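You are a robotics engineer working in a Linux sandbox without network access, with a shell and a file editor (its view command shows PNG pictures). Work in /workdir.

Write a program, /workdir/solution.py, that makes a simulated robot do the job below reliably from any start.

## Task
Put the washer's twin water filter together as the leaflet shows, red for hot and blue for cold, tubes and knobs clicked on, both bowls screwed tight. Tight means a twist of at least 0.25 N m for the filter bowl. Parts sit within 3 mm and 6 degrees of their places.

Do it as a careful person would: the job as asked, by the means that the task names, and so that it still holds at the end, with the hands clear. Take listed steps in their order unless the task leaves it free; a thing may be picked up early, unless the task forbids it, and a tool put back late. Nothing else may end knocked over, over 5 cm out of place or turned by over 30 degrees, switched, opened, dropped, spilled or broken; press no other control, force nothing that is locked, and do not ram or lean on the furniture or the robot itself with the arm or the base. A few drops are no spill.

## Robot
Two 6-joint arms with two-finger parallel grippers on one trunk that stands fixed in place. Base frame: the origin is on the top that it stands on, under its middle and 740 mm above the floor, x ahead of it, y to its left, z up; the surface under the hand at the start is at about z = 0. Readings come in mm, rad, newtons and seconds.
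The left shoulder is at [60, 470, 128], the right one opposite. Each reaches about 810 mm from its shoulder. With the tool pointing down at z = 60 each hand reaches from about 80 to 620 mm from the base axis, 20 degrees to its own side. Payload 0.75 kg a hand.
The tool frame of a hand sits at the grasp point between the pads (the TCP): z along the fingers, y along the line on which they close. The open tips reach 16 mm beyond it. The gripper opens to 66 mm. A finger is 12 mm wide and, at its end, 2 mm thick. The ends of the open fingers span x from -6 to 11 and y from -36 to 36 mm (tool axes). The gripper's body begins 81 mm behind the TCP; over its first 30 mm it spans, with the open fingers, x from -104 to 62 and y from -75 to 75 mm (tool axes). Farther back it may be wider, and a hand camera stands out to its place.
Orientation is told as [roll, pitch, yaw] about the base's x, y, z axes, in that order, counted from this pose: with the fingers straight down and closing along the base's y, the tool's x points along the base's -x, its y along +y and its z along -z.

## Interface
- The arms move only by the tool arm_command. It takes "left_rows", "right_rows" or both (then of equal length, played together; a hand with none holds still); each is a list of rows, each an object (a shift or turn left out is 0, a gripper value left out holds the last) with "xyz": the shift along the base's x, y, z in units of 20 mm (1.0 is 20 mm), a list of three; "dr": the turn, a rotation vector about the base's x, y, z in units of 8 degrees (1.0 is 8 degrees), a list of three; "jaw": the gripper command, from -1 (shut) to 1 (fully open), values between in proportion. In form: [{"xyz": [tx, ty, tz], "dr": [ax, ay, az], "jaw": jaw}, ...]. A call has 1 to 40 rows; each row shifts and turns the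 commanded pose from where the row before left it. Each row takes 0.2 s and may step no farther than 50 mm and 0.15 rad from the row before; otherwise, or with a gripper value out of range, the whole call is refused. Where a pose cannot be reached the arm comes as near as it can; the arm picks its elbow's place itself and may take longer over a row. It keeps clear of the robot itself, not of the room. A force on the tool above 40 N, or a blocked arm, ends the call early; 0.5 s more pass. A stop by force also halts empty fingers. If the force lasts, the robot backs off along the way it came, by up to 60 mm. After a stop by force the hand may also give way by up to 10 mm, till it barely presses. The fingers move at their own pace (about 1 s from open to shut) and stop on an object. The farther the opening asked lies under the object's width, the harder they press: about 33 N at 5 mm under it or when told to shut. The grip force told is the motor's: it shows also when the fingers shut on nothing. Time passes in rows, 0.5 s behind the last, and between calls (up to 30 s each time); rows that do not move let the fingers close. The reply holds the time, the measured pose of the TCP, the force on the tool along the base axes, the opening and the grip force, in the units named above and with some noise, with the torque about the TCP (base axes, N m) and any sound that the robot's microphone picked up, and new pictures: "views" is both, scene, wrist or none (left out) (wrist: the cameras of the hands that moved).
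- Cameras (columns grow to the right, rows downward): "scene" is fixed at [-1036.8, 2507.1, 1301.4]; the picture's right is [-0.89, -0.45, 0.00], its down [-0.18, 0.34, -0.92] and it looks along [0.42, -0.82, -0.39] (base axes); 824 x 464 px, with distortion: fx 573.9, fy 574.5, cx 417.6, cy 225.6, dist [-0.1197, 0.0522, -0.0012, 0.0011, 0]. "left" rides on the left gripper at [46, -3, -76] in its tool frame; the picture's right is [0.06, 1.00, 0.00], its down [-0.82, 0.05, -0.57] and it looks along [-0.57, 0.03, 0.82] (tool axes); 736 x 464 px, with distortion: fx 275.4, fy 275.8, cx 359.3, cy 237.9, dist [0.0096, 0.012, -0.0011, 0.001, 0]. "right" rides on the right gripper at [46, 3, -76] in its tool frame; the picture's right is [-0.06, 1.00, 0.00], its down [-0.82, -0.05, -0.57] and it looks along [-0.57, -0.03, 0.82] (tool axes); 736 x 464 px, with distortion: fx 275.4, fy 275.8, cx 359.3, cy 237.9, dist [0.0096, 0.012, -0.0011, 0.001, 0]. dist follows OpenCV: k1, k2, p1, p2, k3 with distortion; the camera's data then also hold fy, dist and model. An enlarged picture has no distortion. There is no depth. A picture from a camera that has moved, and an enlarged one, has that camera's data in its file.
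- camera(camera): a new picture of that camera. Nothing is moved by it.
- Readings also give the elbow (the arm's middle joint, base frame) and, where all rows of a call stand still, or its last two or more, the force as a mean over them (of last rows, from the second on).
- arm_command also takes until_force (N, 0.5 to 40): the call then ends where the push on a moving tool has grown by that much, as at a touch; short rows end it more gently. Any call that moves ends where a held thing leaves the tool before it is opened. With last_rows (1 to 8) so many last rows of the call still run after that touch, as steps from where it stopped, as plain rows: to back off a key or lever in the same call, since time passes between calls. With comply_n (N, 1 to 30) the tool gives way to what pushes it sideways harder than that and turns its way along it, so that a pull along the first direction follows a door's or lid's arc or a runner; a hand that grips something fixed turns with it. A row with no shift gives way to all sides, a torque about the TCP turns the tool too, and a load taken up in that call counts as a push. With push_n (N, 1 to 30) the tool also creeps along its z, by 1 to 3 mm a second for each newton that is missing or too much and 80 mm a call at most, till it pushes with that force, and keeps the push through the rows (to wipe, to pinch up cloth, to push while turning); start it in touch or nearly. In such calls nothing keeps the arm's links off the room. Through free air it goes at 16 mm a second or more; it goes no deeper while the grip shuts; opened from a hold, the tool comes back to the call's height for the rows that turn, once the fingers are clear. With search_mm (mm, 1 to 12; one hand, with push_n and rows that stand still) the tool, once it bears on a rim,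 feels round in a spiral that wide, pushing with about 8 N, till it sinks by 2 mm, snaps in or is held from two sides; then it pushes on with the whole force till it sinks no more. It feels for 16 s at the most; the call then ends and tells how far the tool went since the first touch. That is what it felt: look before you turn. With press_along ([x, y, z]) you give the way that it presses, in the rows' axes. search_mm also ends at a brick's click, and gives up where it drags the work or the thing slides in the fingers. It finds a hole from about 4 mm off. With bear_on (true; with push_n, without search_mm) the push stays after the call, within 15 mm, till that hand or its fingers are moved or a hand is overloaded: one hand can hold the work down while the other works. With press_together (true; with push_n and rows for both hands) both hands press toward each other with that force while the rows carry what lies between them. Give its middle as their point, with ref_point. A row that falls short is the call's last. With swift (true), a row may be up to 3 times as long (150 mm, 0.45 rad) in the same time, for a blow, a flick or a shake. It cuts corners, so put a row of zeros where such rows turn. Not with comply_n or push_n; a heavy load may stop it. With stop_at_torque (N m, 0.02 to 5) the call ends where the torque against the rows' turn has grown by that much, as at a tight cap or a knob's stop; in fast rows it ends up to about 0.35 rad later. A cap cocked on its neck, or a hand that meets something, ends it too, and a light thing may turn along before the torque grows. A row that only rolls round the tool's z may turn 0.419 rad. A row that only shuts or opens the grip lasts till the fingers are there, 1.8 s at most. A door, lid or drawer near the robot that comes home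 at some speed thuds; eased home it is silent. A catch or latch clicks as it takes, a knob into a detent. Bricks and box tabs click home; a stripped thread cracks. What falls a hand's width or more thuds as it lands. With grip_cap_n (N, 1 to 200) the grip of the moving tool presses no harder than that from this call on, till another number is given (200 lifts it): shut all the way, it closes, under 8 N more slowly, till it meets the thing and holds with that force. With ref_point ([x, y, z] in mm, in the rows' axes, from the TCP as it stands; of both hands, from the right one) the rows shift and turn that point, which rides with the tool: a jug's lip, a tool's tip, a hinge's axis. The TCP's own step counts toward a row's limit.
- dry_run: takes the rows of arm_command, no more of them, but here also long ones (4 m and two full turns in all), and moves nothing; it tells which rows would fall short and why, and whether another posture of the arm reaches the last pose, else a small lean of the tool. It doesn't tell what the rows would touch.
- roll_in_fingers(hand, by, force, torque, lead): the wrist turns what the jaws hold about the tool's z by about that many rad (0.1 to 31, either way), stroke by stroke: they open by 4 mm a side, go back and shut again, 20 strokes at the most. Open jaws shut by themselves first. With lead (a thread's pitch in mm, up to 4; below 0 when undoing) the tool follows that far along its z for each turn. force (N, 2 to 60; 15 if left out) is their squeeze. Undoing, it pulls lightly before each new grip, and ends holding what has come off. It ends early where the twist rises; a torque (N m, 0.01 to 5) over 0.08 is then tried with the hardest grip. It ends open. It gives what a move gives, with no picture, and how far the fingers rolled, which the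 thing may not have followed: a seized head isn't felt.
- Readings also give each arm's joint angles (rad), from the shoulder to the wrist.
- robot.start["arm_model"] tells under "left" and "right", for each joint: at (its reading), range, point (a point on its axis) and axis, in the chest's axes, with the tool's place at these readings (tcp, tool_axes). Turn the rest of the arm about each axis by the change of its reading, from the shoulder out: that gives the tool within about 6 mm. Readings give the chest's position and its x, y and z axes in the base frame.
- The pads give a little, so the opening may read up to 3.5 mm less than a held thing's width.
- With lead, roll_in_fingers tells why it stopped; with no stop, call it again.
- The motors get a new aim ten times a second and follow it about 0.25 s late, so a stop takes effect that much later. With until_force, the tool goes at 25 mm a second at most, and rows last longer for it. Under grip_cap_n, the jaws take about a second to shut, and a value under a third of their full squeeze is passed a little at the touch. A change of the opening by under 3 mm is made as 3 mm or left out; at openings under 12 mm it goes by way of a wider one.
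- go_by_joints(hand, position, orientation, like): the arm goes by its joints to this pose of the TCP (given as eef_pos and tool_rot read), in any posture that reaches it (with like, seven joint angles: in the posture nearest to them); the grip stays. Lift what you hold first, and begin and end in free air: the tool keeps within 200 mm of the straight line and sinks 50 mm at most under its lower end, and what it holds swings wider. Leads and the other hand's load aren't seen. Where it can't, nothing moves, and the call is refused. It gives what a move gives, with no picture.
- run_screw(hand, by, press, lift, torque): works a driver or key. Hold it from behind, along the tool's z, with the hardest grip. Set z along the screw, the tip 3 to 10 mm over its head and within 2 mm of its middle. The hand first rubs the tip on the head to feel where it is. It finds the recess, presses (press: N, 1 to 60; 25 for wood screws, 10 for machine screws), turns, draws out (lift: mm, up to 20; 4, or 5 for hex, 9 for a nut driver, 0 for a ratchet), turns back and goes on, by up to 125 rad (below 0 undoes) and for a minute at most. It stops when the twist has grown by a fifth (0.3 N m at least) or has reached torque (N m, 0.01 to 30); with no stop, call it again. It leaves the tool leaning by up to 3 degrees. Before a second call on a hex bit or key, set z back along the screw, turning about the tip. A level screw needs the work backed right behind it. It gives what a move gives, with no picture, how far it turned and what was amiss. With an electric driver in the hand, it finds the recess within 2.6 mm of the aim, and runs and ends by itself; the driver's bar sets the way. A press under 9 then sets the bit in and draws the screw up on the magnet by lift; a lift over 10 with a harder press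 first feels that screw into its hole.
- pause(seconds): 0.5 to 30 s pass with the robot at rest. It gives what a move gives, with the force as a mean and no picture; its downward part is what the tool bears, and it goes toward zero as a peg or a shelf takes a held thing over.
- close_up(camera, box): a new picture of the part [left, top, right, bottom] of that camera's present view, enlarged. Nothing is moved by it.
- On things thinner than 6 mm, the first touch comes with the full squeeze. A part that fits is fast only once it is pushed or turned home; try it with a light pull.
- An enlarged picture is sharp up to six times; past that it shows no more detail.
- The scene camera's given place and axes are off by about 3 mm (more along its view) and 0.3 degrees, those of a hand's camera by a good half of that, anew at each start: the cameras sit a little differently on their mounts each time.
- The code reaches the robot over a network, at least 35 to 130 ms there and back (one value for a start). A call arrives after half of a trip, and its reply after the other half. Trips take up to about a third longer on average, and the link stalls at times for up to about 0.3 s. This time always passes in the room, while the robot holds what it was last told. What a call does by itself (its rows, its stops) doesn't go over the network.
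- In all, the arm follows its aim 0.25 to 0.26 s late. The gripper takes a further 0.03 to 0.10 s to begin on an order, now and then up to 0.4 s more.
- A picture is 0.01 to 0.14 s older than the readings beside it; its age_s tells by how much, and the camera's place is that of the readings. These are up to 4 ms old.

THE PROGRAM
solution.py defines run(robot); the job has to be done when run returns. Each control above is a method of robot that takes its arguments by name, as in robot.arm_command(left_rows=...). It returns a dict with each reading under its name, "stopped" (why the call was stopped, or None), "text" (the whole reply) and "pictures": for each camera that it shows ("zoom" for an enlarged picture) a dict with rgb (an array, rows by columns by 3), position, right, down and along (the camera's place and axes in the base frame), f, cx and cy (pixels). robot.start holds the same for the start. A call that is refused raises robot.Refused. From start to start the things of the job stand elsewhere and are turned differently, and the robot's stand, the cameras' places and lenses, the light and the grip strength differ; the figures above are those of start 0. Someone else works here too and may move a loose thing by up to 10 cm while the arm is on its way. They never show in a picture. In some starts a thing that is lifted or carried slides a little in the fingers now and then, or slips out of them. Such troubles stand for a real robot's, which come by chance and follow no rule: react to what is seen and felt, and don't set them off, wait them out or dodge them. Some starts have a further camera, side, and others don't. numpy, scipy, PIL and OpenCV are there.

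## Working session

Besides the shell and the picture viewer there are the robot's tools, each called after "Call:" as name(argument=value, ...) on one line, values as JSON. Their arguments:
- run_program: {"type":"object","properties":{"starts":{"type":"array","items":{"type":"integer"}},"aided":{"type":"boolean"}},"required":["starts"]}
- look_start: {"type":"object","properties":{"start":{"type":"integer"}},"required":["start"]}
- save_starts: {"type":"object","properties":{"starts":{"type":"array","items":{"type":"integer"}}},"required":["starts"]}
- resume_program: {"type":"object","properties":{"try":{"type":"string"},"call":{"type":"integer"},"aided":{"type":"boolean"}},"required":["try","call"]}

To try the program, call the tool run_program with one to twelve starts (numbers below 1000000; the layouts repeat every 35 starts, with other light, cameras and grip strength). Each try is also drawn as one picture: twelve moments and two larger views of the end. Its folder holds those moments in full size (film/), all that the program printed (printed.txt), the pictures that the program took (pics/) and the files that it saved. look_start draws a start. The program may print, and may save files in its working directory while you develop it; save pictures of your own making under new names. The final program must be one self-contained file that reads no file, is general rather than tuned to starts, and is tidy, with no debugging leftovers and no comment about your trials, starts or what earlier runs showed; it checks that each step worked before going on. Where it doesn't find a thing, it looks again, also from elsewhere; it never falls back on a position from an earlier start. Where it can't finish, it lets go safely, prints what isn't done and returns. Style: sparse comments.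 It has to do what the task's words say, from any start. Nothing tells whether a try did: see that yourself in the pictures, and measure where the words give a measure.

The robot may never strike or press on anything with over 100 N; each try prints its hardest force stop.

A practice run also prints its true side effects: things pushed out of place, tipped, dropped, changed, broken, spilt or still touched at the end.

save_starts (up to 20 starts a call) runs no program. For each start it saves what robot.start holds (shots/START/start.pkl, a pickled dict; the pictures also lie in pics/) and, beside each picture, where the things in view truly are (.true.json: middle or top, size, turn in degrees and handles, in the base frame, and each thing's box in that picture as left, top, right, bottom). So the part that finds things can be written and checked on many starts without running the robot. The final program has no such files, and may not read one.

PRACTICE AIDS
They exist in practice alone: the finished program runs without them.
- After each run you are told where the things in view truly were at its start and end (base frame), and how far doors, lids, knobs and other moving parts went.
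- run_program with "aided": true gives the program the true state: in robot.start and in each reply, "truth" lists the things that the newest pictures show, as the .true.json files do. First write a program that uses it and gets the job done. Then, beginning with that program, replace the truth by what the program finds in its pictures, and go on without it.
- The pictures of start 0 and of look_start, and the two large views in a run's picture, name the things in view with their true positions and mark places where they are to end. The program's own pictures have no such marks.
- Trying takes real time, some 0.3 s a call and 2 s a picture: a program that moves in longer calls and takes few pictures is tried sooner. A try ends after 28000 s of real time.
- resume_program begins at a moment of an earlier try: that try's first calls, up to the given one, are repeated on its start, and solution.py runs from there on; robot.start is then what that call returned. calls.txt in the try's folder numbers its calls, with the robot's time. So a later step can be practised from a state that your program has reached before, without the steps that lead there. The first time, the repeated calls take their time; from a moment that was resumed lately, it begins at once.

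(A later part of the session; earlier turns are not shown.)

```bash
cd /workdir; ls; wc -l src/*.py dev/*.py; cat mk.sh; cat src/a_head.py src/b_vision.py
```

```text
__pycache__
backup
built.py
dev
mk.sh
pics
runs
shots
solution.py
src
start0
truth_tab.py
    98 src/a_head.py
   257 src/b_vision.py
    80 src/c_parts.py
    39 src/c_search.py
   100 src/d_arm.py
   165 src/e_hand.py
   114 src/f_space.py
   119 src/g_bench.py
   125 src/h_plan.py
    83 src/k_job.py
    13 dev/an1.py
    87 dev/base.py
    23 dev/calb.py
    15 dev/cov.py
    26 dev/cov2.py
    28 dev/e1.py
     8 dev/e10.py
    11 dev/e11.py
    19 dev/e2.py
    25 dev/e3.py
    24 dev/e4.py
    11 dev/e5.py
    54 dev/e6.py
    65 dev/e7.py
    22 dev/e8.py
    18 dev/e9.py
    28 dev/fake.py
    45 dev/fing.py
    75 dev/geo.py
    37 dev/geo1.py
    27 dev/geo2.py
    19 dev/mont.py
    15 dev/pic.py
    27 dev/prof.py
     5 dev/show.py
     7 dev/t1.py
    13 dev/t10.py
     6 dev/t11.py
    15 dev/t12.py
    19 dev/t2.py
     9 dev/t3.py
    35 dev/t4.py
    13 dev/t5.py
    15 dev/t6.py
    11 dev/t7.py
    22 dev/t8.py
    17 dev/t9.py
    42 dev/vis.py
   102 dev/x_aid.py
    19 dev/x_head.py
  2252 total
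#!/bin/bash
cd /workdir; if [ -n "$1" ]; then cat src/[a-z]_*.py dev/x_head.py dev/x_aid.py dev/$1.py > solution.py; else cat src/[a-z]_*.py > solution.py; fi; python3 -m py_compile solution.py && wc -l solution.py
"""Assembles the twin water filter: seals, tubes, cartridges, bowls, knobs.

The arms' own readings are off by degrees, so everything is measured with the hand cameras:
the manifold serves as a calibration target, and each part is fitted with a model of its outline.
"""
import itertools
from collections import namedtuple

import cv2
import numpy as np
from scipy.spatial.transform import Rotation

X, Y, Z = np.eye(3)
DOWN = np.diag([-1.0, 1.0, -1.0])
DEG = np.pi / 180


def norm(v):
    return float(np.linalg.norm(v))


def unit(v):
    v = np.asarray(v, float)
    return v / (np.linalg.norm(v, axis=-1, keepdims=True) + 1e-12)


def rot(v):
    return cv2.Rodrigues(np.asarray(v, float))[0]


def rotvec(R):
    w = np.array([R[2, 1] - R[1, 2], R[0, 2] - R[2, 0], R[1, 0] - R[0, 1]]) / 2
    if np.trace(R) < -0.9:
        return cv2.Rodrigues(R)[0].ravel()
    return unit(w) * np.arctan2(norm(w), (np.trace(R) - 1) / 2)


def angle(a, b):
    return float(np.arccos(np.clip(unit(a) @ unit(b), -1, 1)))


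def turn_onto(a, b):
    w = np.cross(a, b)
    if norm(w) < 1e-9:
        w = np.cross(a, X if abs(a[0]) < 0.9 else Y)
    return rot(unit(w) * angle(a, b))


def flat(v):
    return np.array([v[0], v[1], 0.0])


def frame(R=np.eye(3), p=(0, 0, 0)):
    T = np.eye(4)
    T[:3, :3], T[:3, 3] = R, p
    return T


def inv(T):
    return frame(T[:3, :3].T, -T[:3, :3].T @ T[:3, 3])


def apply(T, P):
    return np.asarray(P, float) @ T[:3, :3].T + T[:3, 3]


def shifted(T, d):
    return frame(T[:3, :3], T[:3, 3] + d)


def nudge(d):
    return frame(rot(d[3:]), d[:3])


def offset(T):
    return np.r_[T[:3, 3], rotvec(T[:3, :3])]


def squared(R):
    u, _, vt = np.linalg.svd(R)
    return u @ vt


def spread(*sigmas):
    """Information matrix from three shifts in mm and three turns in degrees."""
    return np.diag(1 / (np.array(sigmas, float) * [1, 1, 1, DEG, DEG, DEG]) ** 2)



def grid(*axes):
    return np.stack(np.meshgrid(*axes), -1).reshape(-1, len(axes))


def about(T, information):
    """Information on small moves of the frame T, as information on moves of the frame that T is given in."""
    R, p = T[:3, :3], T[:3, 3]
    A = np.block([[R.T, R.T @ np.cross(np.eye(3), p).T], [np.zeros((3, 3)), R.T]])
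    return A.T @ information @ A

# Colour features, on pictures scaled so that the table is (1, 1, 1). Each peaks on its own material.
RED, BLUE, BRASS = np.array([1.0, -1, 0]), np.array([-1.0, 0, 1]), np.array([1.0, 0, -1])
BLACK, PLATE = np.array([-0.33, -0.33, -0.33]), np.array([-1.0, -0.3, 0.7])

# A solid is a cylinder: foot, axis, radius, length.
Solid = namedtuple("Solid", "foot axis radius length")
# Outline points with their tangents, the way to the side where the feature is lower, and the feature.
Outline = namedtuple("Outline", "points tangents outward features")


def moved(T, s):
    return Solid(apply(T, s.foot), T[:3, :3] @ s.axis, s.radius, s.length)


def blocked(eye, points, solids, beyond=1.0):
    """Which sight lines from the eye, up to `beyond` times the way to the points, pass through a solid."""
    hit = np.zeros(len(points), bool)
    d = points - eye
    for s in solids:
        e = eye - s.foot
        ez, dz = e @ s.axis, d @ s.axis + 1e-9
        er, dr = e - ez * s.axis, d - dz[:, None] * s.axis
        a, b = (dr * dr).sum(1) + 1e-9, dr @ er
        disc = b * b - a * (er @ er - s.radius ** 2)
        root = np.sqrt(np.maximum(disc, 0))
        ends = np.sort([-ez / dz, (s.length - ez) / dz], axis=0)
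        near = np.maximum(np.maximum((-b - root) / a, ends[0]), 0)
        far = np.minimum(np.minimum((-b + root) / a, ends[1]), beyond)
        hit |= (disc > 0) & (near < far)
    return hit


def join(parts):
    return Outline(*(np.concatenate(column) for column in zip(*parts)))


def subset(outline, keep):
    return Outline(*(column[keep] for column in outline))


def segment(a, b, outward, feature, step=4.0):
    a, b = np.array(a, float), np.array(b, float)
    n = max(2, int(norm(b - a) / step))
    ones = np.ones((n, 1))
    return Outline(a + (np.arange(n)[:, None] + 0.5) / n * (b - a), ones * unit(b - a), ones * outward, ones * feature)


def lathe(profile, eye, step=3.0):
    """Visible edges of a body of revolution about z.

    The profile runs anticlockwise through (radius, height, feature of the face that follows).
    """
    parts, faces = [], []
    for (r0, z0, feature), (r1, z1, _) in zip(profile, profile[1:]):
        faces.append((unit([z1 - z0, r0 - r1]), unit([r1 - r0, z1 - z0]), feature))
    heading, away = np.arctan2(eye[1], eye[0]), np.hypot(eye[0], eye[1]) + 1e-9
    for i, (r, z, _) in enumerate(profile[:-1]):
        normal, along, feature = faces[i]
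        if feature is not None and abs(normal[0]) > 1e-6:
            c = (r - (eye[2] - z) * normal[1] / normal[0]) / away
            for a in (heading + np.arccos(c), heading - np.arccos(c)) if abs(c) < 1 else ():
                e = np.array([np.cos(a), np.sin(a), 0])
                r1, z1 = profile[i + 1][:2]
                if np.hypot(r1 - r, z1 - z) > step:
                    parts.append(segment(r * e + z * Z, r1 * e + z1 * Z, normal[0] * e + normal[1] * Z, feature, step))
        if i == 0:
            continue
        a = np.linspace(0, 2 * np.pi, max(12, int(2 * np.pi * r / step)), endpoint=False)
        e = np.c_[np.cos(a), np.sin(a), 0 * a]
        points, tangents = r * e + z * Z, np.c_[-e[:, 1], e[:, 0], 0 * a]
        pair = faces[i - 1], faces[i]
        front = [((n[0] * e + n[1] * Z) * (eye - points)).sum(1) > 0 for n, _, _ in pair]
        convex = pair[0][1] @ pair[1][0] > 0
        for k, sign in ((0, 1), (1, -1)):
            _, way, own = pair[k]
            other = pair[1 - k][2]
            if own is None:
                continue
            keep = front[k] & ~front[1 - k] & convex
            if other is None:
                keep = keep | (front[0] & front[1])
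            outward = sign * (way[0] * e + way[1] * Z)
            parts.append(subset(Outline(points, tangents, outward, np.tile(own, (len(a), 1))), keep))
    return join(parts)


def carried(T, outline):
    R = T[:3, :3]
    return Outline(apply(T, outline.points), outline.tangents @ R.T, outline.outward @ R.T, outline.features)


# The manifold's frame lies under the middle of its plate, x towards COLD, y away from the labels.
HEAD, VALVE = 58.0, 128.0
SHOULDER, NECK_TOP, SPIGOT_TOP, STEM_TOP = 41.0, 61.0, 56.5, 59.0
SIDES = {"red": -1, "blue": 1}
LABEL = (32.5, 147.5, -56.4, -35.4)


def brass_solids():
    solids = []
    for s in (-1, 1):
        solids += [Solid(np.array([s * HEAD, 0, 10]), Z, 31, 29.5), Solid(np.array([s * HEAD, 0, 39]), Z, 23.6, 22),
                   Solid(np.array([s * VALVE, 0, 10]), Z, 15.9, 25), Solid(np.array([s * VALVE, 0, 35]), Z, 10, 11),
                   Solid(np.array([s * HEAD, 0, 25.2]), s * X, 11.3, 100),
                   Solid(np.array([s * HEAD, 0, 25.2]), Y, 11.3, 58)]
    return solids


BRASS_SOLIDS = brass_solids()


def manifold_outline(eye):
    plate, brass = [], []
    for n, half, across in ((X, 160, 60), (-X, 160, 60), (Y, 60, 160), (-Y, 60, 160)):
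        middle = n * (half - 0.6) + Z * (0.6 if eye @ n > half else 9.4)
        side = np.cross(Z, n) * (across - 3)
        plate.append(segment(middle - side, middle + side, unit(n + (-Z if eye @ n > half else Z)), PLATE, 5))
    u0, u1, v0, v1 = LABEL
    for s, feature in ((-1, RED), (1, BLUE)):
        a, b, c, d = (np.array([s * u, v, 10.2]) for u, v in ((u0, v0), (u1, v0), (u1, v1), (u0, v1)))
        plate += [segment(a, b, -Y, feature, 3), segment(b, c, s * X, feature, 2),
                  segment(c, d, Y, feature, 3), segment(d, a, -s * X, feature, 2)]
    for s in BRASS_SOLIDS:
        T = frame(turn_onto(Z, s.axis), s.foot)
        profile = [(0, 0, BRASS), (s.radius, 0, BRASS), (s.radius, s.length, BRASS), (0, s.length, None)]
        brass.append(carried(T, lathe(profile, apply(inv(T), eye))))
    plate, brass = join(plate), join(brass)
    slim = [Solid(s.foot + 0.5 * s.axis, s.axis, s.radius - 0.5, s.length - 1) for s in BRASS_SOLIDS]
    wide = [s._replace(radius=s.radius + 1) for s in BRASS_SOLIDS]
    return join([subset(plate, ~blocked(eye, plate.points, wide)),
                 subset(brass, ~blocked(eye, brass.points, slim, 3))])


def finger(points, side, opening):
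    return (np.array(points, float) + [0, opening / 2, 0]) * [1, side, 1]


FINGER_SHADOW = [(9.3, -0.5, 16.8), (-1.4, -0.3, 16.8), (-36, 9.4, -78), (-36, 300, -78), (25.9, 300, -43),
                 (25.9, 17, -43)]
FINGER_EDGES = [((9.93, 1.2, 12.87), (18.24, 20.97, -30.34), X + Z), ((7.4, -0.1, 16.63), (1.5, -0.15, 16.63), -Y),
                ((-3.08, 0.36, 12.09), (-26.3, 6.87, -51.44), -Y)]


def finger_outline(opening):
    return join([segment(*finger((a, b), side, opening), outward * [1, side, 1], BLACK, 1.5)
                 for a, b, outward in FINGER_EDGES for side in (-1, 1)])


Fit = namedtuple("Fit", "pose support seen information")


class Shot:
    """A hand camera's picture. Poses of models are given in the camera's frame."""

    def __init__(self, picture, mount, opening):
        self.image = cv2.GaussianBlur(picture["rgb"].astype(np.float32), (0, 0), 0.8)
        self.focal = np.array([picture["f"], picture.get("fy", picture["f"])], float)
        self.centre = np.array([picture["cx"], picture["cy"]], float)
        self.dist = np.array(picture.get("dist", np.zeros(5)), float)
        self.free = np.ones(self.image.shape[:2], np.uint8)
        for side in (-1, 1):
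            corners = self.pinhole(apply(inv(mount), finger(FINGER_SHADOW, side, opening)))
            cv2.fillPoly(self.free, [np.round(corners).astype(np.int32)], 0)
        self.free = cv2.erode(self.free, np.ones((7, 7), np.uint8), borderValue=0)

    def pinhole(self, P):
        return P[:, :2] / np.maximum(P[:, 2:], 1) * self.focal + self.centre

    def project(self, P):
        P = np.reshape(P, (-1, 3))
        x, y = np.clip(P[:, :2] / np.maximum(P[:, 2:], 1e-3), -3, 3).T
        k1, k2, p1, p2, k3 = self.dist
        r = x * x + y * y
        gain = 1 + r * (k1 + r * (k2 + r * k3))
        u = x * gain + 2 * p1 * x * y + p2 * (r + 2 * x * x)
        v = y * gain + p1 * (r + 2 * y * y) + 2 * p2 * x * y
        return np.c_[u, v] * self.focal + self.centre

    def rays(self, pixels):
        K = np.array([[self.focal[0], 0, self.centre[0]], [0, self.focal[1], self.centre[1]], [0, 0, 1]])
        xy = cv2.undistortPoints(np.array(pixels, float).reshape(-1, 1, 2), K, self.dist).reshape(-1, 2)
        return unit(np.c_[xy, np.ones(len(xy))])

    @staticmethod
    def sample(image, pixels, mode=cv2.INTER_LINEAR):
        grid = np.float32(pixels if pixels.ndim == 3 else pixels[:, None])
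        values = cv2.remap(image, grid, None, mode, borderValue=0)
        return values if pixels.ndim == 3 else values[:, 0]

    def shows(self, P):
        return (self.sample(self.free, self.project(P), cv2.INTER_NEAREST) > 0) & (np.reshape(P, (-1, 3))[:, 2] > 15)

    def edges(self, outline_of, pose, reach, solids=(), least=0.02):
        """The model's outline points in view, their normals in the picture, and where an edge was found on each."""
        eye = inv(pose)[:3, 3]
        outline = outline_of(eye)
        P = apply(pose, outline.points)
        if len(P):
            keep = self.shows(P) & ~blocked(np.zeros(3), P, solids)
            outline, P = subset(outline, keep), P[keep]
        if len(P) < 5:
            return None
        at = self.project(P)
        tangent = unit(self.project(P + 0.1 * outline.tangents @ pose[:3, :3].T) - at)
        normal = np.c_[tangent[:, 1], -tangent[:, 0]]
        normal *= np.sign(((self.project(P + 0.1 * outline.outward @ pose[:3, :3].T) - at) * normal).sum(1))[:, None]
        steps = np.arange(-reach - 1.5, reach + 1.6, 0.5)
        lines = at[:, None] + normal[:, None] * steps[:, None]
        colours = sum(self.sample(self.image, lines + k * tangent[:, None]) for k in (-1.2, 0, 1.2)) / 3
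        values = (colours * outline.features[:, None]).sum(2)
        fall = (values[:, :-4] - values[:, 4:]) / 2
        fall *= self.sample(self.free, lines[:, 2:-2], cv2.INTER_NEAREST)
        before, here, after, steps = fall[:, :-2], fall[:, 1:-1], fall[:, 2:], steps[3:-3]
        merit = np.where((here >= before) & (here > after), here, 0) * np.exp(-0.7 * (steps / reach) ** 2)
        rows, best = np.arange(len(P)), merit.argmax(1)
        a, b, c = before[rows, best], here[rows, best], after[rows, best]
        gap = steps[best] + 0.25 * np.clip((a - c) / (a - 2 * b + c - 1e-9), -1, 1)
        strength = np.where(merit[rows, best] > 0, np.clip(b / least - 1, 0, 1), 0)
        return outline.points, normal, at + normal * gap[:, None], strength

    def align(self, outline_of, pose, prior, reaches, solids=(), least=0.02, start=None):
        """Moves a model from `start` onto the picture's edges; `prior` ties it to `pose` in its own axes."""
        expected, pose = pose, pose if start is None else start
        for reach in reaches:
            found = self.edges(outline_of, pose, reach, solids, least)
            if found is None:
                return Fit(expected, 0.0, 0, np.zeros((6, 6)))
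            points, normal, target, strength = found
            for scale in (0.6 * reach, 0.4 * reach, 0.3 * reach):
                P = apply(pose, points)
                miss = ((self.project(P) - target) * normal).sum(1)
                pull = np.c_[normal, -(normal * P[:, :2]).sum(1) / P[:, 2]] * self.focal[0] / P[:, 2:] @ pose[:3, :3]
                J = np.c_[pull, np.cross(points, pull)]
                weight = strength / (1 + (miss / scale) ** 2) ** 2 / (1 + 0.1 * reach ** 2)
                information = J.T @ (J * weight[:, None])
                away = offset(inv(expected) @ pose)
                pose = pose @ nudge(-np.linalg.solve(information + prior, J.T @ (weight * miss) + prior @ away))
        return Fit(pose, float(np.mean(strength * (np.abs(miss) < 1.2))), len(points), information)


    def lock(self, outline_of, pose, prior, solids=(), least=0.02, tries=2500):
        """Like align, but first tries many poses drawn from the prior and goes on from the best."""
        outline = outline_of(inv(pose)[:3, 3])
        outline = subset(outline, ~blocked(np.zeros(3), apply(pose, outline.points), solids))
        outline = subset(outline, slice(None, None, len(outline.points) // 90 + 1))
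        moves = np.random.default_rng(0).standard_normal((tries, 6)) @ np.linalg.inv(np.linalg.cholesky(prior))
        turns = pose[:3, :3] @ Rotation.from_rotvec(moves[:, 3:]).as_matrix()
        sides = np.r_[outline.points - 1.5 * outline.outward, outline.points + 2 * outline.outward]
        pixels = self.project(sides @ turns.transpose(0, 2, 1) + apply(pose, moves[:, :3])[:, None])
        pixels = pixels.reshape(tries, -1, 2)
        inner, outer = np.split(self.sample(self.image, pixels), 2, axis=1)
        free = np.minimum(*np.split(self.sample(self.free, pixels, cv2.INTER_NEAREST), 2, axis=1))
        scores = (np.clip(((inner - outer) * outline.features).sum(2) / (8 * least), -0.3, 1) * free).sum(1)
        starts = [pose] + [pose @ nudge(moves[k]) for k in np.argsort(-scores)[:4]]
        fits = [self.align(outline_of, pose, prior, (5, 3, 2, 2), solids, least, start) for start in starts]
        return max(fits, key=lambda fit: fit.support * np.sqrt(fit.seen))
```

```bash
cd /workdir; cat src/c_parts.py src/c_search.py src/d_arm.py
```

```text
# Each part stands on its own origin, z up as it sits in the filter. It is pinched from above at the height `grip`
# with the force `squeeze`, and fitted with the hand leaning `lean` degrees at most. It meets what it goes over at
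# the height `entry` and ends at `seat`.
Kind = namedtuple("Kind", "name radius length grip squeeze lean entry seat")
SEAL = Kind("seal", 28.8, 9.0, 10.5, 20, 15, 61.0, 40.5)
TUBE = Kind("tube", 8.0, 84.0, 50.0, 200, 15, 56.5, 40.5)
CARTRIDGE = Kind("cartridge", 19.0, 68.0, 56.0, 15, 30, 126.0, 40.5)
BOWL = Kind("bowl", 28.5, 91.0, 72.0, 200, 15, 126.0, 48.5)
KNOB = Kind("knob", 18.0, 21.0, 15.0, 200, 15, 59.0, 46.0)
BLOCK = Kind("block", 35.0, 22.0, *[None] * 5)
PAINTS = {"red": RED, "blue": BLUE}


def profile_of(kind, colour):
    own = PAINTS.get(colour, BLACK)
    if kind is SEAL:
        ring = [(24.4, 1), (25.4, 0), (27.8, 0), (28.8, 1), (28.8, 8), (27.8, 9), (25.4, 9), (24.4, 8)]
        return [(r, z, own) for r, z in ring + ring[:2]]
    if kind is CARTRIDGE:
        return [(0, 0, own), (19, 0, own), (19, 7, None), (19, 61, own), (19, 68, own), (9.3, 68, None), (9.3, 50, None)]
    if kind is BOWL:
        return [(24, 0, own), (28.7, 0, own), (28.7, 14.3, own), (27.7, 14.3, CLEAR), (27.7, 79.3, CLEAR),
                (25.8, 88.7, CLEAR), (22.4, 91, CLEAR), (0, 91, None)]
    return [(0, 7.5, own), (17.6, 7.5, own), (17.6, 19, own), (15.6, 21, own), (0, 21, None)]


CLEAR = 2 * BLUE
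DOT=[23,7.0,1.5,7.9]
def dot_outline(eye):
    """The rims of the tube's black dots; its shiny wall shows no reliable edge."""
    row, column, a = grid(np.arange(8), np.arange(8), np.arange(6) * np.pi / 3).T
    around = (column + row / 2) * np.pi / 4
    normal = np.c_[np.cos(around), np.sin(around), 0 * a]
    side, middle = np.cross(Z, normal), DOT[3] * normal + np.outer(DOT[0] + DOT[1] * row, Z)
    outward = np.cos(a)[:, None] * side + np.outer(np.sin(a), Z)
    outline = Outline(middle + DOT[2] * outward, np.cross(normal, outward), outward, np.tile(BLACK, (len(a), 1)))
    return subset(outline, (unit(eye - middle) * normal).sum(1) > 0.45 * np.sin(angle(eye - 46 * Z, Z)))


class Thing:
    def __init__(self, kind, colour, pose):
        self.kind, self.colour, self.pose = kind, colour, pose

    def __str__(self):
        return f"{self.colour or ''} {self.kind.name}".strip()

    @property
    def centre(self):
        return apply(self.pose, Z * self.kind.length / 2)

    @property
    def axis(self):
        return self.pose[:3, 2]

    @property
    def solid(self):
        return Solid(self.pose[:3, 3], self.axis, self.kind.radius, self.kind.length)

    def outline(self, eye):
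        if self.kind is TUBE:
            return dot_outline(eye)
        outline = lathe(profile_of(self.kind, self.colour), eye, 2.0)
        core = [Solid(Z, Z, self.kind.radius - 2.5, self.kind.length - 7)] if self.kind is BOWL else []
        return subset(outline, ~blocked(eye, outline.points, core))

    def move(self, pose):
        """Takes on a pose, but for its turn about the part's own axis."""
        self.pose = frame(turn_onto(self.axis, pose[:3, 2]) @ self.pose[:3, :3], pose[:3, 3])

    def leeway(self, point, *sigmas):
        """A prior on the pose, from shifts along and turns about the outer axes through a point."""
        cover = np.linalg.inv(about(inv(self.pose) @ frame(p=point), spread(*sigmas)))
        cover[5, 5] += (20 * DEG if self.kind is TUBE else 0) ** 2
        return np.linalg.inv(cover)

    def skin(self):
        a, z = np.meshgrid(np.arange(12) * np.pi / 6, np.linspace(0, self.kind.length, 4))
        return np.c_[self.kind.radius * np.cos(a).ravel(), self.kind.radius * np.sin(a).ravel(), z.ravel()]

def ramp(value, low, high):
    return np.clip((value - low) / (high - low), 0, 1)


def materials(shot):
    """How much each pixel looks like each material, from 0 to 1."""
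    r, g, b = cv2.split(cv2.GaussianBlur(shot.image, (0, 0), 0.6) + 0.04)
    light, cool = (r + g + b) / 3, b / r
    red, blue = ramp(r / g, 1.8, 2.3) * ramp(b / g, 0.7, 0.9), ramp(cool, 1.8, 2.3)
    maps = {"red": red, "blue": blue,
            "brass": ramp(b / g, 0.8, 0.65) * ramp(r / g, 2.0, 1.7),
            "grey": ramp(cool, 1.1, 1.2) * (1 - blue),
            "table": ramp(np.abs(np.log(cool)), 0.16, 0.1) * ramp(light, 0.3, 0.42)}
    return {name: np.float32(value * shot.free) for name, value in maps.items()}


def search_manifold(shot, camera):
    """The manifold's rough place in the base frame, from a top view of the picture."""
    cell, corner, half = 5.0, np.array([-250.0, -600.0]), 38
    xy = np.stack(np.meshgrid(np.arange(190), np.arange(240)), -1) * cell + corner
    points = apply(inv(camera), np.c_[xy.reshape(-1, 2), np.full(xy.size // 2, 10.0)])
    seen = materials(shot)
    layers = cv2.GaussianBlur(cv2.merge([seen["red"], seen["blue"], seen["grey"] + seen["brass"] - seen["table"]]),
                              (0, 0), 1.5)
    top = shot.sample(layers, shot.project(points).reshape(xy.shape))
    top *= (points[:, 2] > 20).reshape(xy.shape[:2] + (1,))
    dx, dy = np.meshgrid(*[np.arange(-half, half + 1) * cell] * 2)
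    best = (-np.inf, None)
    for yaw in np.arange(0, 360, 4) * DEG:
        u, v = dx * np.cos(yaw) + dy * np.sin(yaw), dy * np.cos(yaw) - dx * np.sin(yaw)
        label = (abs(u) > LABEL[0]) & (abs(u) < LABEL[1]) & (v > LABEL[2]) & (v < LABEL[3])
        plate, rim = (abs(u) < 160) & (abs(v) < 60), (abs(u) < 175) & (abs(v) < 75)
        template = np.dstack([6 * (label & (u < 0)), 6 * (label & (u > 0)), (plate & ~label) - 0.7 * (rim & ~plate)])
        _, score, _, at = cv2.minMaxLoc(cv2.matchTemplate(top, np.float32(template), cv2.TM_CCORR))
        if score > best[0]:
            best = score, frame(rot(Z * yaw), np.r_[corner + (np.array(at) + half) * cell, 0])
    return best



class Arm:
    """Six joints: waist, shoulder, elbow, forearm roll, wrist pitch and hand roll."""

    LOW = np.array([-2.6, -1.65, 0.55, -2.3, 0.35, -2.9])
    HIGH = np.array([2.6, 1.13, 2.9, 2.3, 2.08, 2.9])

    def __init__(self, model, chest):
        point = np.array(model["point"]) + chest
        self.shoulder = point[1]
        self.upper, self.fore = norm(point[3] - point[1]), norm(point[5] - point[3])
        self.hand = norm(np.array(model["tcp"]) + chest - point[5])
        side = np.sign(model["axis"][0][2])
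        self.signs = np.array([side, 1, 1, side, 1, side])
        ahead, _, up = (point[3] - point[1]) @ rot(Z * side * model["at"][0])
        self.crook = np.arctan2(ahead, up) - model["at"][1]

    def links(self, q):
        """The elbow, the wrist and the tool's frame."""
        waist = rot(Z * q[0])
        forearm = waist @ rot(Y * (q[1] + q[2]))
        elbow = self.shoulder + waist @ [np.sin(q[1] + self.crook), 0, np.cos(q[1] + self.crook)] * self.upper
        wrist = elbow + forearm[:, 2] * self.fore
        R = forearm @ rot(Z * q[3]) @ rot(Y * q[4]) @ rot(Z * q[5])
        return elbow, wrist, frame(R, wrist + R[:, 2] * self.hand)

    def pose(self, q):
        return self.links(q)[2]

    def solve(self, T, slack=0.0):
        """The joint angles for a tool pose, or None where it lies out of comfortable reach."""
        d = T[:3, 3] - T[:3, 2] * self.hand - self.shoulder
        a, b, c = self.upper, self.fore, norm(d)
        if not 120 < c < a + b:
            return None
        waist = np.arctan2(d[1], d[0])
        lean = angle(d, Z) - np.arccos((a * a + c * c - b * b) / (2 * a * c))
        bend = np.arccos((c * c - a * a - b * b) / (2 * a * b))
        R = (rot(Z * waist) @ rot(Y * (lean + bend))).T @ T[:3, :3]
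        q = np.array([waist, lean - self.crook, bend + self.crook, np.arctan2(R[1, 2], R[0, 2]),
                      np.arccos(np.clip(R[2, 2], -1, 1)), np.arctan2(R[2, 1], -R[2, 0])])
        return q if np.all(q > self.LOW - slack) and np.all(q < self.HIGH + slack) else None


class Calibration:
    """Kalman filter over the manifold's place and each arm's joint errors: a lasting part and a passing one."""

    LASTING = np.array([0.03, 0.02, 0.025, 0.04, 0.045, 0.04])
    PASSING = np.array([0.0025, 0.002, 0.003, 0.004, 0.004, 0.005])

    def __init__(self):
        self.state = np.zeros(27)
        self.cover = np.diag(np.r_[self.LASTING, self.PASSING, self.LASTING, self.PASSING, 0, 0, 0] ** 2)

    def errors(self, index, state=None):
        state = self.state if state is None else state
        return state[12 * index:12 * index + 12].reshape(2, 6).sum(0)

    def lasting(self, index):
        return self.state[12 * index:12 * index + 6]

    def manifold(self, state=None):
        x, y, yaw = (self.state if state is None else state)[24:]
        return frame(rot(Z * yaw), (x, y, 0))

    def place_manifold(self, pose):
        self.state[24:] = pose[0, 3], pose[1, 3], np.arctan2(pose[1, 0], pose[0, 0])
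        self.cover[24:], self.cover[:, 24:] = 0, 0
        self.cover[24:, 24:] = np.diag([50.0, 50.0, 0.3]) ** 2

    def travelled(self, index, way):
        kept, part = np.exp(-norm(way) / 0.3), slice(12 * index + 6, 12 * index + 12)
        self.state[part] *= kept
        self.cover[part] *= kept
        self.cover[:, part] *= kept
        self.cover[part, part] += np.diag(self.PASSING ** 2 * (1 - kept ** 2) + 0.0005 ** 2)
        self.cover[24:, 24:] += np.diag([0.1, 0.1, 0.0005]) ** 2

    def observe(self, index, camera_at, fit):
        """Takes in a fit of the manifold; False, with nothing changed, where it is too far from the forecast."""
        def miss(state):
            return offset(inv(fit.pose) @ inv(camera_at(self.errors(index, state))) @ self.manifold(state))

        noise = np.linalg.inv(fit.information + spread(30, 30, 30, 10, 10, 10))
        noise += np.linalg.inv(spread(0.1, 0.1, 0.2, 0.1, 0.1, 0.1))
        state = self.state
        for _ in range(3):
            here = miss(state)
            H = np.transpose([(miss(state + 1e-5 * e) - here) / 1e-5 for e in np.eye(27)])
            surprise = H @ (state - self.state) - here
            weight = np.linalg.inv(H @ self.cover @ H.T + noise)
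            gain = self.cover @ H.T @ weight
            state = self.state + gain @ surprise
        self.chi = surprise @ weight @ surprise
        if self.chi > 60:
            return False
        self.state, self.cover = state, self.cover - gain @ H @ self.cover
        self.cover = (self.cover + self.cover.T) / 2
        return True
```

```bash
cd /workdir; cat src/e_hand.py src/f_space.py src/g_bench.py
```

```text
TABLE = grid(np.arange(0.0, 560, 8), np.arange(-560.0, 561, 8), [0.0])


class Trouble(Exception):
    """A step did not work out; the job looks again and tries anew."""


def between(A, B, t):
    return frame(rot(rotvec(B[:3, :3] @ A[:3, :3].T) * t) @ A[:3, :3], A[:3, 3] + t * (B[:3, 3] - A[:3, 3]))


def steps(A, B, shift, turn):
    return max(norm(B[:3, 3] - A[:3, 3]) / shift, norm(rotvec(B[:3, :3] @ A[:3, :3].T)) / turn)


def pose_of(picture):
    return frame(squared(np.c_[picture["right"], picture["down"], picture["along"]]), picture["position"])


class Hand:
    """One arm with its gripper and camera. Poses and joint angles are the calibrated ones."""

    # Friction keeps each joint about this far behind its command, whichever way it goes.
    SLACK = np.array([0.002, 0.013, 0.007, 0.004, 0.004, 0.002])

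    def __init__(self, robot, name, index, calibration):
        self.robot, self.name, self.index, self.calibration = robot, name, index, calibration
        self.arm = Arm(robot.start["arm_model"][name], np.array(robot.start["chest position"]))
        self.angles, self.load, self.tone, self.gain = None, None, None, 1.0
        self.way, self.lead = np.zeros(6), np.zeros(6)
        self.take(robot.start)
        picture = robot.start["pictures"][name]
        self.mount = inv(self.pose) @ pose_of(picture)

    def take(self, reply):
        angles = np.array(reply[self.name + "_joint angles"])[[0, 1, 3, 4, 5, 6]] * self.arm.signs
        if self.angles is not None:
            self.calibration.travelled(self.index, angles - self.angles)
        self.angles, self.opening = angles, reply[self.name + "_grip_width"]
        self.force = np.array(reply[self.name + "_force"])
        return reply

    @property
    def q(self):
        return self.angles + self.calibration.errors(self.index)

    @property
    def pose(self):
        return self.arm.pose(self.q)

    @property
    def camera(self):
        return self.pose @ self.mount

    def command(self, rows, **options):
        for first in range(0, len(rows), 40):
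            reply = self.take(self.robot.arm_command(**{self.name + "_rows": rows[first:first + 40]}, **options))
            if reply["stopped"]:
                break
        return reply

    def follow(self, path, **options):
        """Runs through joint angles, a row for each, leading every joint by its slack."""
        start, errors = self.q, self.calibration.errors(self.index)
        reached, rows, command = start, [], start - errors + self.lead
        aim = self.arm.pose(command)
        for q in path:
            goes = ((q - reached) * self.way > 0) | (np.abs(q - reached) > 0.0012)
            self.way, reached = np.where(goes, np.sign(q - reached), self.way), np.where(goes, q, reached)
            command = np.where(goes, reached - errors + self.SLACK * self.way, command)
            last, aim = aim, self.arm.pose(command)
            count = int(steps(last, aim, 49, 0.147)) + 1
            rows += [{"xyz": list((aim[:3, 3] - last[:3, 3]) / 20 / count),
                      "dr": list(rotvec(aim[:3, :3] @ last[:3, :3].T) / (8 * DEG) / count)}] * count
        reply = self.command(rows, **options)
        trust = 0.5 * np.exp(-norm(reached - start) / 0.2)
        self.lead = trust * (command - self.angles) + (1 - trust) * self.SLACK * self.way
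        if reply["stopped"]:
            self.way, self.lead = np.zeros(6), np.zeros(6)
        return reply

    def trim(self, point, shift):
        """Shifts a point of the tool sideways with the wrist alone, which moves more finely than the arm."""
        q = self.q
        effects = [(apply(self.arm.pose(q + 1e-4 * e), point) - apply(self.pose, point))[:2] for e in np.eye(6)[3:5]]
        return self.follow([q + np.r_[0, 0, 0, np.linalg.solve(np.transpose(effects), 1e-4 * shift[:2]), 0]])

    def line(self, goal, speed):
        """Joint angles along a straight line, `speed` mm apart."""
        start = self.pose
        count = int(steps(start, goal, speed, 0.12)) + 1
        path = [self.arm.solve(between(start, goal, (k + 1) / count), 0.13) for k in range(count)]
        if any(q is None for q in path):
            raise Trouble("out of reach")
        return path

    def slide(self, goal, speed=20, **options):
        return self.follow(self.line(goal, speed), **options)

    def rise(self, height):
        """Goes straight up, as far as the arm reaches."""
        poses = [shifted(self.pose, Z * z) for z in np.arange(height, 5, -10)]
        goal = next((T for T in poses if self.arm.solve(T, 0.12) is not None), None)
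        if goal is not None:
            self.slide(goal, 12)

    def press(self, force, rows, **options):
        """Creeps straight down till the tool pushes with that force."""
        down = self.arm.pose(self.angles)[:3, :3] @ -self.pose[2, :3]
        reply = self.command([{"xyz": [0, 0, 0]}] * rows, push_n=force, press_along=list(down), **options)
        self.way, self.lead = np.zeros(6), np.zeros(6)
        return reply

    def jaws(self, opening, **options):
        return self.command([{"jaw": float(np.clip(opening / 33 - 1, -1, 1))}], **options)

    def shoot(self):
        """A picture, scaled so that the bare table is (1, 1, 1)."""
        picture = self.command([{"xyz": [0, 0, 0]}], views="wrist")["pictures"][self.name]
        shot = Shot(picture, self.mount, self.opening)
        table = apply(inv(self.camera), TABLE)
        table = table[shot.shows(table)]
        if len(table) > 100:
            colours = shot.sample(shot.image, shot.project(table)) + 1
            self.tone = np.median(colours, 0) if self.tone is None else self.tone
            ratios = np.log(colours / self.tone)
            bare = np.ptp(ratios, axis=1) < 0.08
            if bare.sum() > 50:
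                self.gain = np.exp(np.clip(np.percentile(ratios[bare].mean(1), 60), -0.4, 0.4))
        shot.image /= np.float32(self.tone * self.gain)
        return shot

    def measure_mount(self):
        """Finds the camera's true place on the gripper from the outline of the open fingers."""
        shot = self.shoot()
        shot.free[:] = 1
        fit = shot.align(lambda eye: finger_outline(self.opening), inv(self.mount), spread(2, 2, 2, 0.2, 0.2, 0.2),
                         (20, 12, 6, 3, 2), least=0.03)
        if fit.support > 0.6:
            self.mount = inv(fit.pose)
        return fit.support > 0.6

    def sight_load(self, shot, again=False):
        """Measures how the held part sits in the fingers. Again: keeps the last measure unless it has slid."""
        load = self.load
        pose = inv(self.mount) @ load.pose
        fit = shot.lock(load.outline, pose, load.leeway(PINCH, 2.5, 1.5, 3, 2, 4, 2))
        if again:
            same = shot.align(load.outline, pose, spread(*[0.05] * 6), (2,))
            fit = same if same.support > fit.support - 0.2 else fit
        self.lfit = fit
        if fit.support > 0.2:
            load.move(self.mount @ fit.pose)
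        return fit.support > 0.2

    def roll(self, by, pace, **options):
        """Turns the last joint alone, `pace` rad a row."""
        count = int(abs(by) / pace) + 1
        turn = self.arm.pose(self.angles + self.lead)[:3, 2] * by / count / (8 * DEG)
        reply = self.command([{"dr": list(turn)}] * count, **options)
        if options:
            self.way, self.lead = np.zeros(6), np.zeros(6)
        return reply


Box = namedtuple("Box", "pose half")
TRUNK = [Solid(np.zeros(3), Z, 50, 85), Solid(70 * Z, unit([-0.3, 0, 1]), 28, 480),
         Solid(np.array([-130.0, 0, 520]), Z, 70, 200)]
LEAN = 30 * DEG
PINCH = np.array([1.5, 0, 10])


def backed(T, distance):
    return shifted(T, -distance * T[:3, 2])


def rod(a, b, radius):
    return Solid(a, unit(b - a), radius, norm(b - a))


def arm_base(arm):
    foot = flat(arm.shoulder)
    return [Solid(foot, Z, 112, 22), Solid(foot, Z, 72, 170), Box(frame(p=foot - 130 * X), np.array([70, 55, 80]))]


def arm_links(arm, q):
    elbow, wrist, T = arm.links(q)
    return [rod(arm.shoulder, elbow, 50), rod(elbow, wrist, 50), rod(apply(T, 17 * Z), apply(T, -230 * Z), 115)]


def gripper_cloud(opening):
    """Points on the gripper in the tool's frame, each with the radius of a ball around it."""
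    back, along, out, side = grid([0, 6, 13, 21, 30, 40, 52, 65, 80], [0, 0.5, 1], [0, 1], [-1, 1]).T
    fingers = np.c_[(10 + 0.18 * back) * along - (3 + 0.36 * back) * (1 - along),
                    side * (opening / 2 + out * (2.5 + 0.42 * back)), 16.6 - back, 0.04 * back]
    face = grid(np.linspace(-100, 58, 11), np.linspace(-71, 71, 10), [-87], [7])
    camera = grid([46, 64], [-18, 0, 18], [-80], [10])
    housing = grid(np.linspace(-80, 40, 4), [-52, 0, 52], [-112, -145], [28])
    return np.vstack([fingers, face, camera, housing])


def distances(points, obstacle):
    if isinstance(obstacle, Box):
        beyond = np.abs(apply(inv(obstacle.pose), points)) - obstacle.half
    else:
        e = points - obstacle.foot
        z = e @ obstacle.axis
        beyond = np.c_[np.sqrt(np.maximum((e * e).sum(1) - z * z, 0)) - obstacle.radius,
                       np.maximum(-z, z - obstacle.length)]
    return np.sqrt((np.maximum(beyond, 0) ** 2).sum(1)) + np.minimum(beyond.max(1), 0)


class Space:
    """Clearances of one arm, and of what it holds, among obstacles."""

    def __init__(self, arm, obstacles, opening, load=None):
        self.arm, self.obstacles, self.cloud = arm, obstacles, gripper_cloud(opening)
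        if load is not None:
            self.cloud = np.vstack([self.cloud, np.c_[load, np.zeros(len(load))]])

    def gap(self, q, low=False):
        """The least clearance. In `low` moves the table counts only where it would be touched."""
        elbow, wrist, T = self.arm.links(q)
        links = np.linspace(wrist, elbow, 8)
        points = np.vstack([apply(T, self.cloud[:, :3]), links])
        radii = np.r_[self.cloud[:, 3], np.full(len(links), 45)]
        least = (points[:, 2] - radii).min()
        if low:
            least = 60 if (points[:, 2] - 2.5 * np.minimum(radii, 7) - np.maximum(radii - 7, 0)).min() > 0 else -1
        outer = np.array([distances(np.vstack([apply(T, -60 * Z), links]), o).min() for o in self.obstacles])
        for k in np.argsort(outer):
            if outer[k] - 170 < min(least, 60):
                least = min(least, (distances(points, self.obstacles[k]) - radii).min())
        return least

    def along(self, poses):
        """The least clearance over low tool poses; -inf if one is out of reach."""
        qs = [self.arm.solve(T) for T in poses]
        if any(q is None for q in qs) or np.ptp(qs, axis=0).max() > 1.5:
            return -np.inf
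        return min(self.gap(q, True) for q in qs)

    def ways_up(self, q):
        T = self.arm.pose(q)
        lifts = [self.arm.solve(shifted(T, Z * height), 0.05) for height in (40, 100, 170)]
        raised = q.copy()
        raised[1:5] = -0.2, 1.55, q[3], np.clip(q[1] + q[2] + q[4] - 1.35, 0.9, 1.9)
        return [q] + [lift for lift in lifts if lift is not None and np.abs(lift - q).max() < 1] + [raised]

    def leg(self, a, b):
        """Samples of a straight leg in joint space: joint angles, clearances, and their spacing in mm."""
        length = norm((b - a) * [520, 480, 380, 220, 220, 110])
        qs = np.linspace(a, b, int(length / 25) + 2)
        return qs, np.array([self.gap(q) for q in qs]), length / (len(qs) - 1)

    def route(self, start, goal, speed):
        """Joint angles for each row of a roomy way, going slowly where it is tight; None if there is none."""
        nodes = self.ways_up(start) + self.ways_up(goal)[::-1]
        best = [(0.0, [])] + [(np.inf, None)] * (len(nodes) - 1)
        for i, k in itertools.combinations(range(len(nodes)), 2):
            if best[i][0] + 100 * norm(nodes[k] - nodes[i]) < min(best[k][0], best[-1][0]):
                qs, gaps, step = self.leg(nodes[i], nodes[k])
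                cost = best[i][0] + 30 + step * np.sum(1 + (np.maximum(40 - gaps[1:], 0) / 12) ** 4)
                if cost < best[k][0] and gaps[1:].min() > min(2, gaps[0]):
                    best[k] = cost, best[i][1] + [(qs, gaps)]
            if i == 0 and k == len(nodes) - 1 and best[k][1] and best[k][1][0][1].min() > 40:
                break
        if best[-1][1] is None:
            return None
        path = []
        for qs, gaps in best[-1][1]:
            poses = [self.arm.pose(q) for q in qs]
            paces = np.clip(np.minimum(gaps[1:], gaps[:-1]), 12, speed)
            rows = np.cumsum([0] + [steps(A, B, pace, pace / 330) for A, B, pace in zip(poses, poses[1:], paces)])
            at = np.interp(np.linspace(0, rows[-1], int(rows[-1]) + 2)[1:], rows, np.linspace(0, 1, len(qs)))
            path += [qs[0] + t * (qs[-1] - qs[0]) for t in at]
        return path


def seat_of(kind, colour):
    return frame(p=(SIDES[colour] * (VALVE if kind is KNOB else HEAD), 0, kind.seat))


# Places to look from, high over the table: heading from the shoulder, reach, the tool's lean and roll.
VIEWS = [(-45, 240, 0, -45), (-60, 240, 0, 0), (-75, 400, 0, -45), (-60, 240, 0, 45), (-30, 240, 0, 45),
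         (-15, 240, 0, -45), (15, 320, 15, -90)]


class Bench:
    """What stands on the table, and the two hands that look at it and move over it."""

    def __init__(self, robot):
        self.robot, self.calibration = robot, Calibration()
        self.hands = [Hand(robot, name, k, self.calibration) for k, name in enumerate(("left", "right"))]
        self.loose, self.fitted, self.leaflet, self.found_manifold = [], [], None, False

    @property
    def manifold(self):
        return self.calibration.manifold()

    def other(self, hand):
        return self.hands[1 - hand.index]

    def fitted_solids(self):
        return [moved(self.manifold @ seat_of(kind, colour), Solid(0 * Z, Z, kind.radius, kind.length))
                for kind, colour in self.fitted]

    def obstacles(self, without=None):
        found = TRUNK + [solid for hand in self.hands for solid in arm_base(hand.arm)]
        found += [thing.solid for thing in self.loose if thing is not without]
        if self.found_manifold:
            found += [moved(self.manifold, solid) for solid in BRASS_SOLIDS] + self.fitted_solids()
            found += [Box(self.manifold, np.array([160, 60, 10]))]
            found += [moved(self.manifold, Solid(s * VALVE * X, Z, 4, STEM_TOP)) for s in (-1, 1)]
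        if self.leaflet is not None:
            found += [Box(self.leaflet @ frame(rot(-X * LEAN)) @ frame(p=(0, 40, 153)), np.array([212, 42, 155]))]
        return found

    def space(self, hand, without=None):
        return Space(hand.arm, self.obstacles(without), 66)

    def travel(self, hand, goal):
        q, other, load = hand.arm.solve(goal, 0.05), self.other(hand), hand.load
        space = Space(hand.arm, self.obstacles() + arm_links(other.arm, other.q), hand.opening,
                      None if load is None else apply(load.pose, load.skin()))
        path = None if q is None else space.route(hand.q, q, 45 if load is None else 36)
        if path is None:
            raise Trouble("no free way")
        stopped = hand.follow(path)["stopped"]
        if stopped:
            raise Trouble(stopped)

    def park(self, hand):
        goal = frame(DOWN, hand.arm.shoulder + [240, 0, 170])
        if norm(hand.pose[:3, 3] - goal[:3, 3]) > 30:
            self.travel(hand, goal)

    def sight(self, hand, shot, thing):
        """Measures a loose thing's place anew; False if it is not seen there."""
        to_camera = inv(hand.camera)
        solids = [moved(to_camera, other.solid) for other in self.loose if other is not thing and other.kind is not BLOCK]
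        prior = thing.leeway(thing.centre, 5, 5, 4, 1.5, 1.5, 5)
        fit = shot.lock(thing.outline, to_camera @ thing.pose, prior, solids)
        self.fit = fit
        if fit.support > 0.35:
            thing.move(hand.camera @ fit.pose)
        return fit.support > 0.35

    def hiding(self, hand, without=None):
        """What may stand in the way of a hand's view, in its camera's frame."""
        solids = self.fitted_solids() + [thing.solid for thing in self.loose
                                         if thing is not without and thing.kind not in (BLOCK, SEAL)]
        solids += [] if hand.load is None else [moved(hand.pose, hand.load.solid)]
        return [moved(inv(hand.camera), solid) for solid in solids + TRUNK]

    def sight_manifold(self, hand, shot, search=True):
        """Calibrates on the manifold. Where it is not as expected, it is sought in the whole picture."""
        def fit_at(pose):
            self.mfit = shot.align(manifold_outline, inv(hand.camera) @ pose, spread(20, 20, 20, 4, 4, 4),
                              (12, 9, 6, 4, 3, 2, 2), self.hiding(hand), least=0.012)
            return self.mfit

        def observe(fit):
            return self.calibration.observe(hand.index, lambda errors: hand.arm.pose(hand.angles + errors) @ hand.mount, fit)

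        if self.found_manifold:
            fit = fit_at(self.manifold)
            if fit.seen < 100 or (fit.support > 0.6 and observe(fit)):
                return fit.seen >= 100
        if not search:
            return False
        fit = fit_at(search_manifold(shot, hand.camera)[1])
        if fit.support < 0.65 or fit.seen < 150:
            return False
        if not (self.found_manifold and observe(fit)):
            self.calibration.place_manifold(hand.camera @ fit.pose)
            self.found_manifold = True
            return observe(fit)
        return True

    def lookouts(self, hand, views):
        side = np.sign(hand.arm.shoulder[1])
        for heading, reach, lean, roll in views:
            T = frame(rot(-Y * lean * DEG) @ rot(Z * side * roll * DEG) @ DOWN, (reach, 0, 300))
            yield frame(rot(Z * side * heading * DEG), flat(hand.arm.shoulder)) @ T

    def survey(self, views):
        taken = []
        for hand in self.hands:
            self.park(self.other(hand))
            for T in self.lookouts(hand, views):
                self.travel(hand, T)
                shot = hand.shoot()
                self.sight_manifold(hand, shot)
                taken.append((hand, hand.angles, shot))
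        return taken
```

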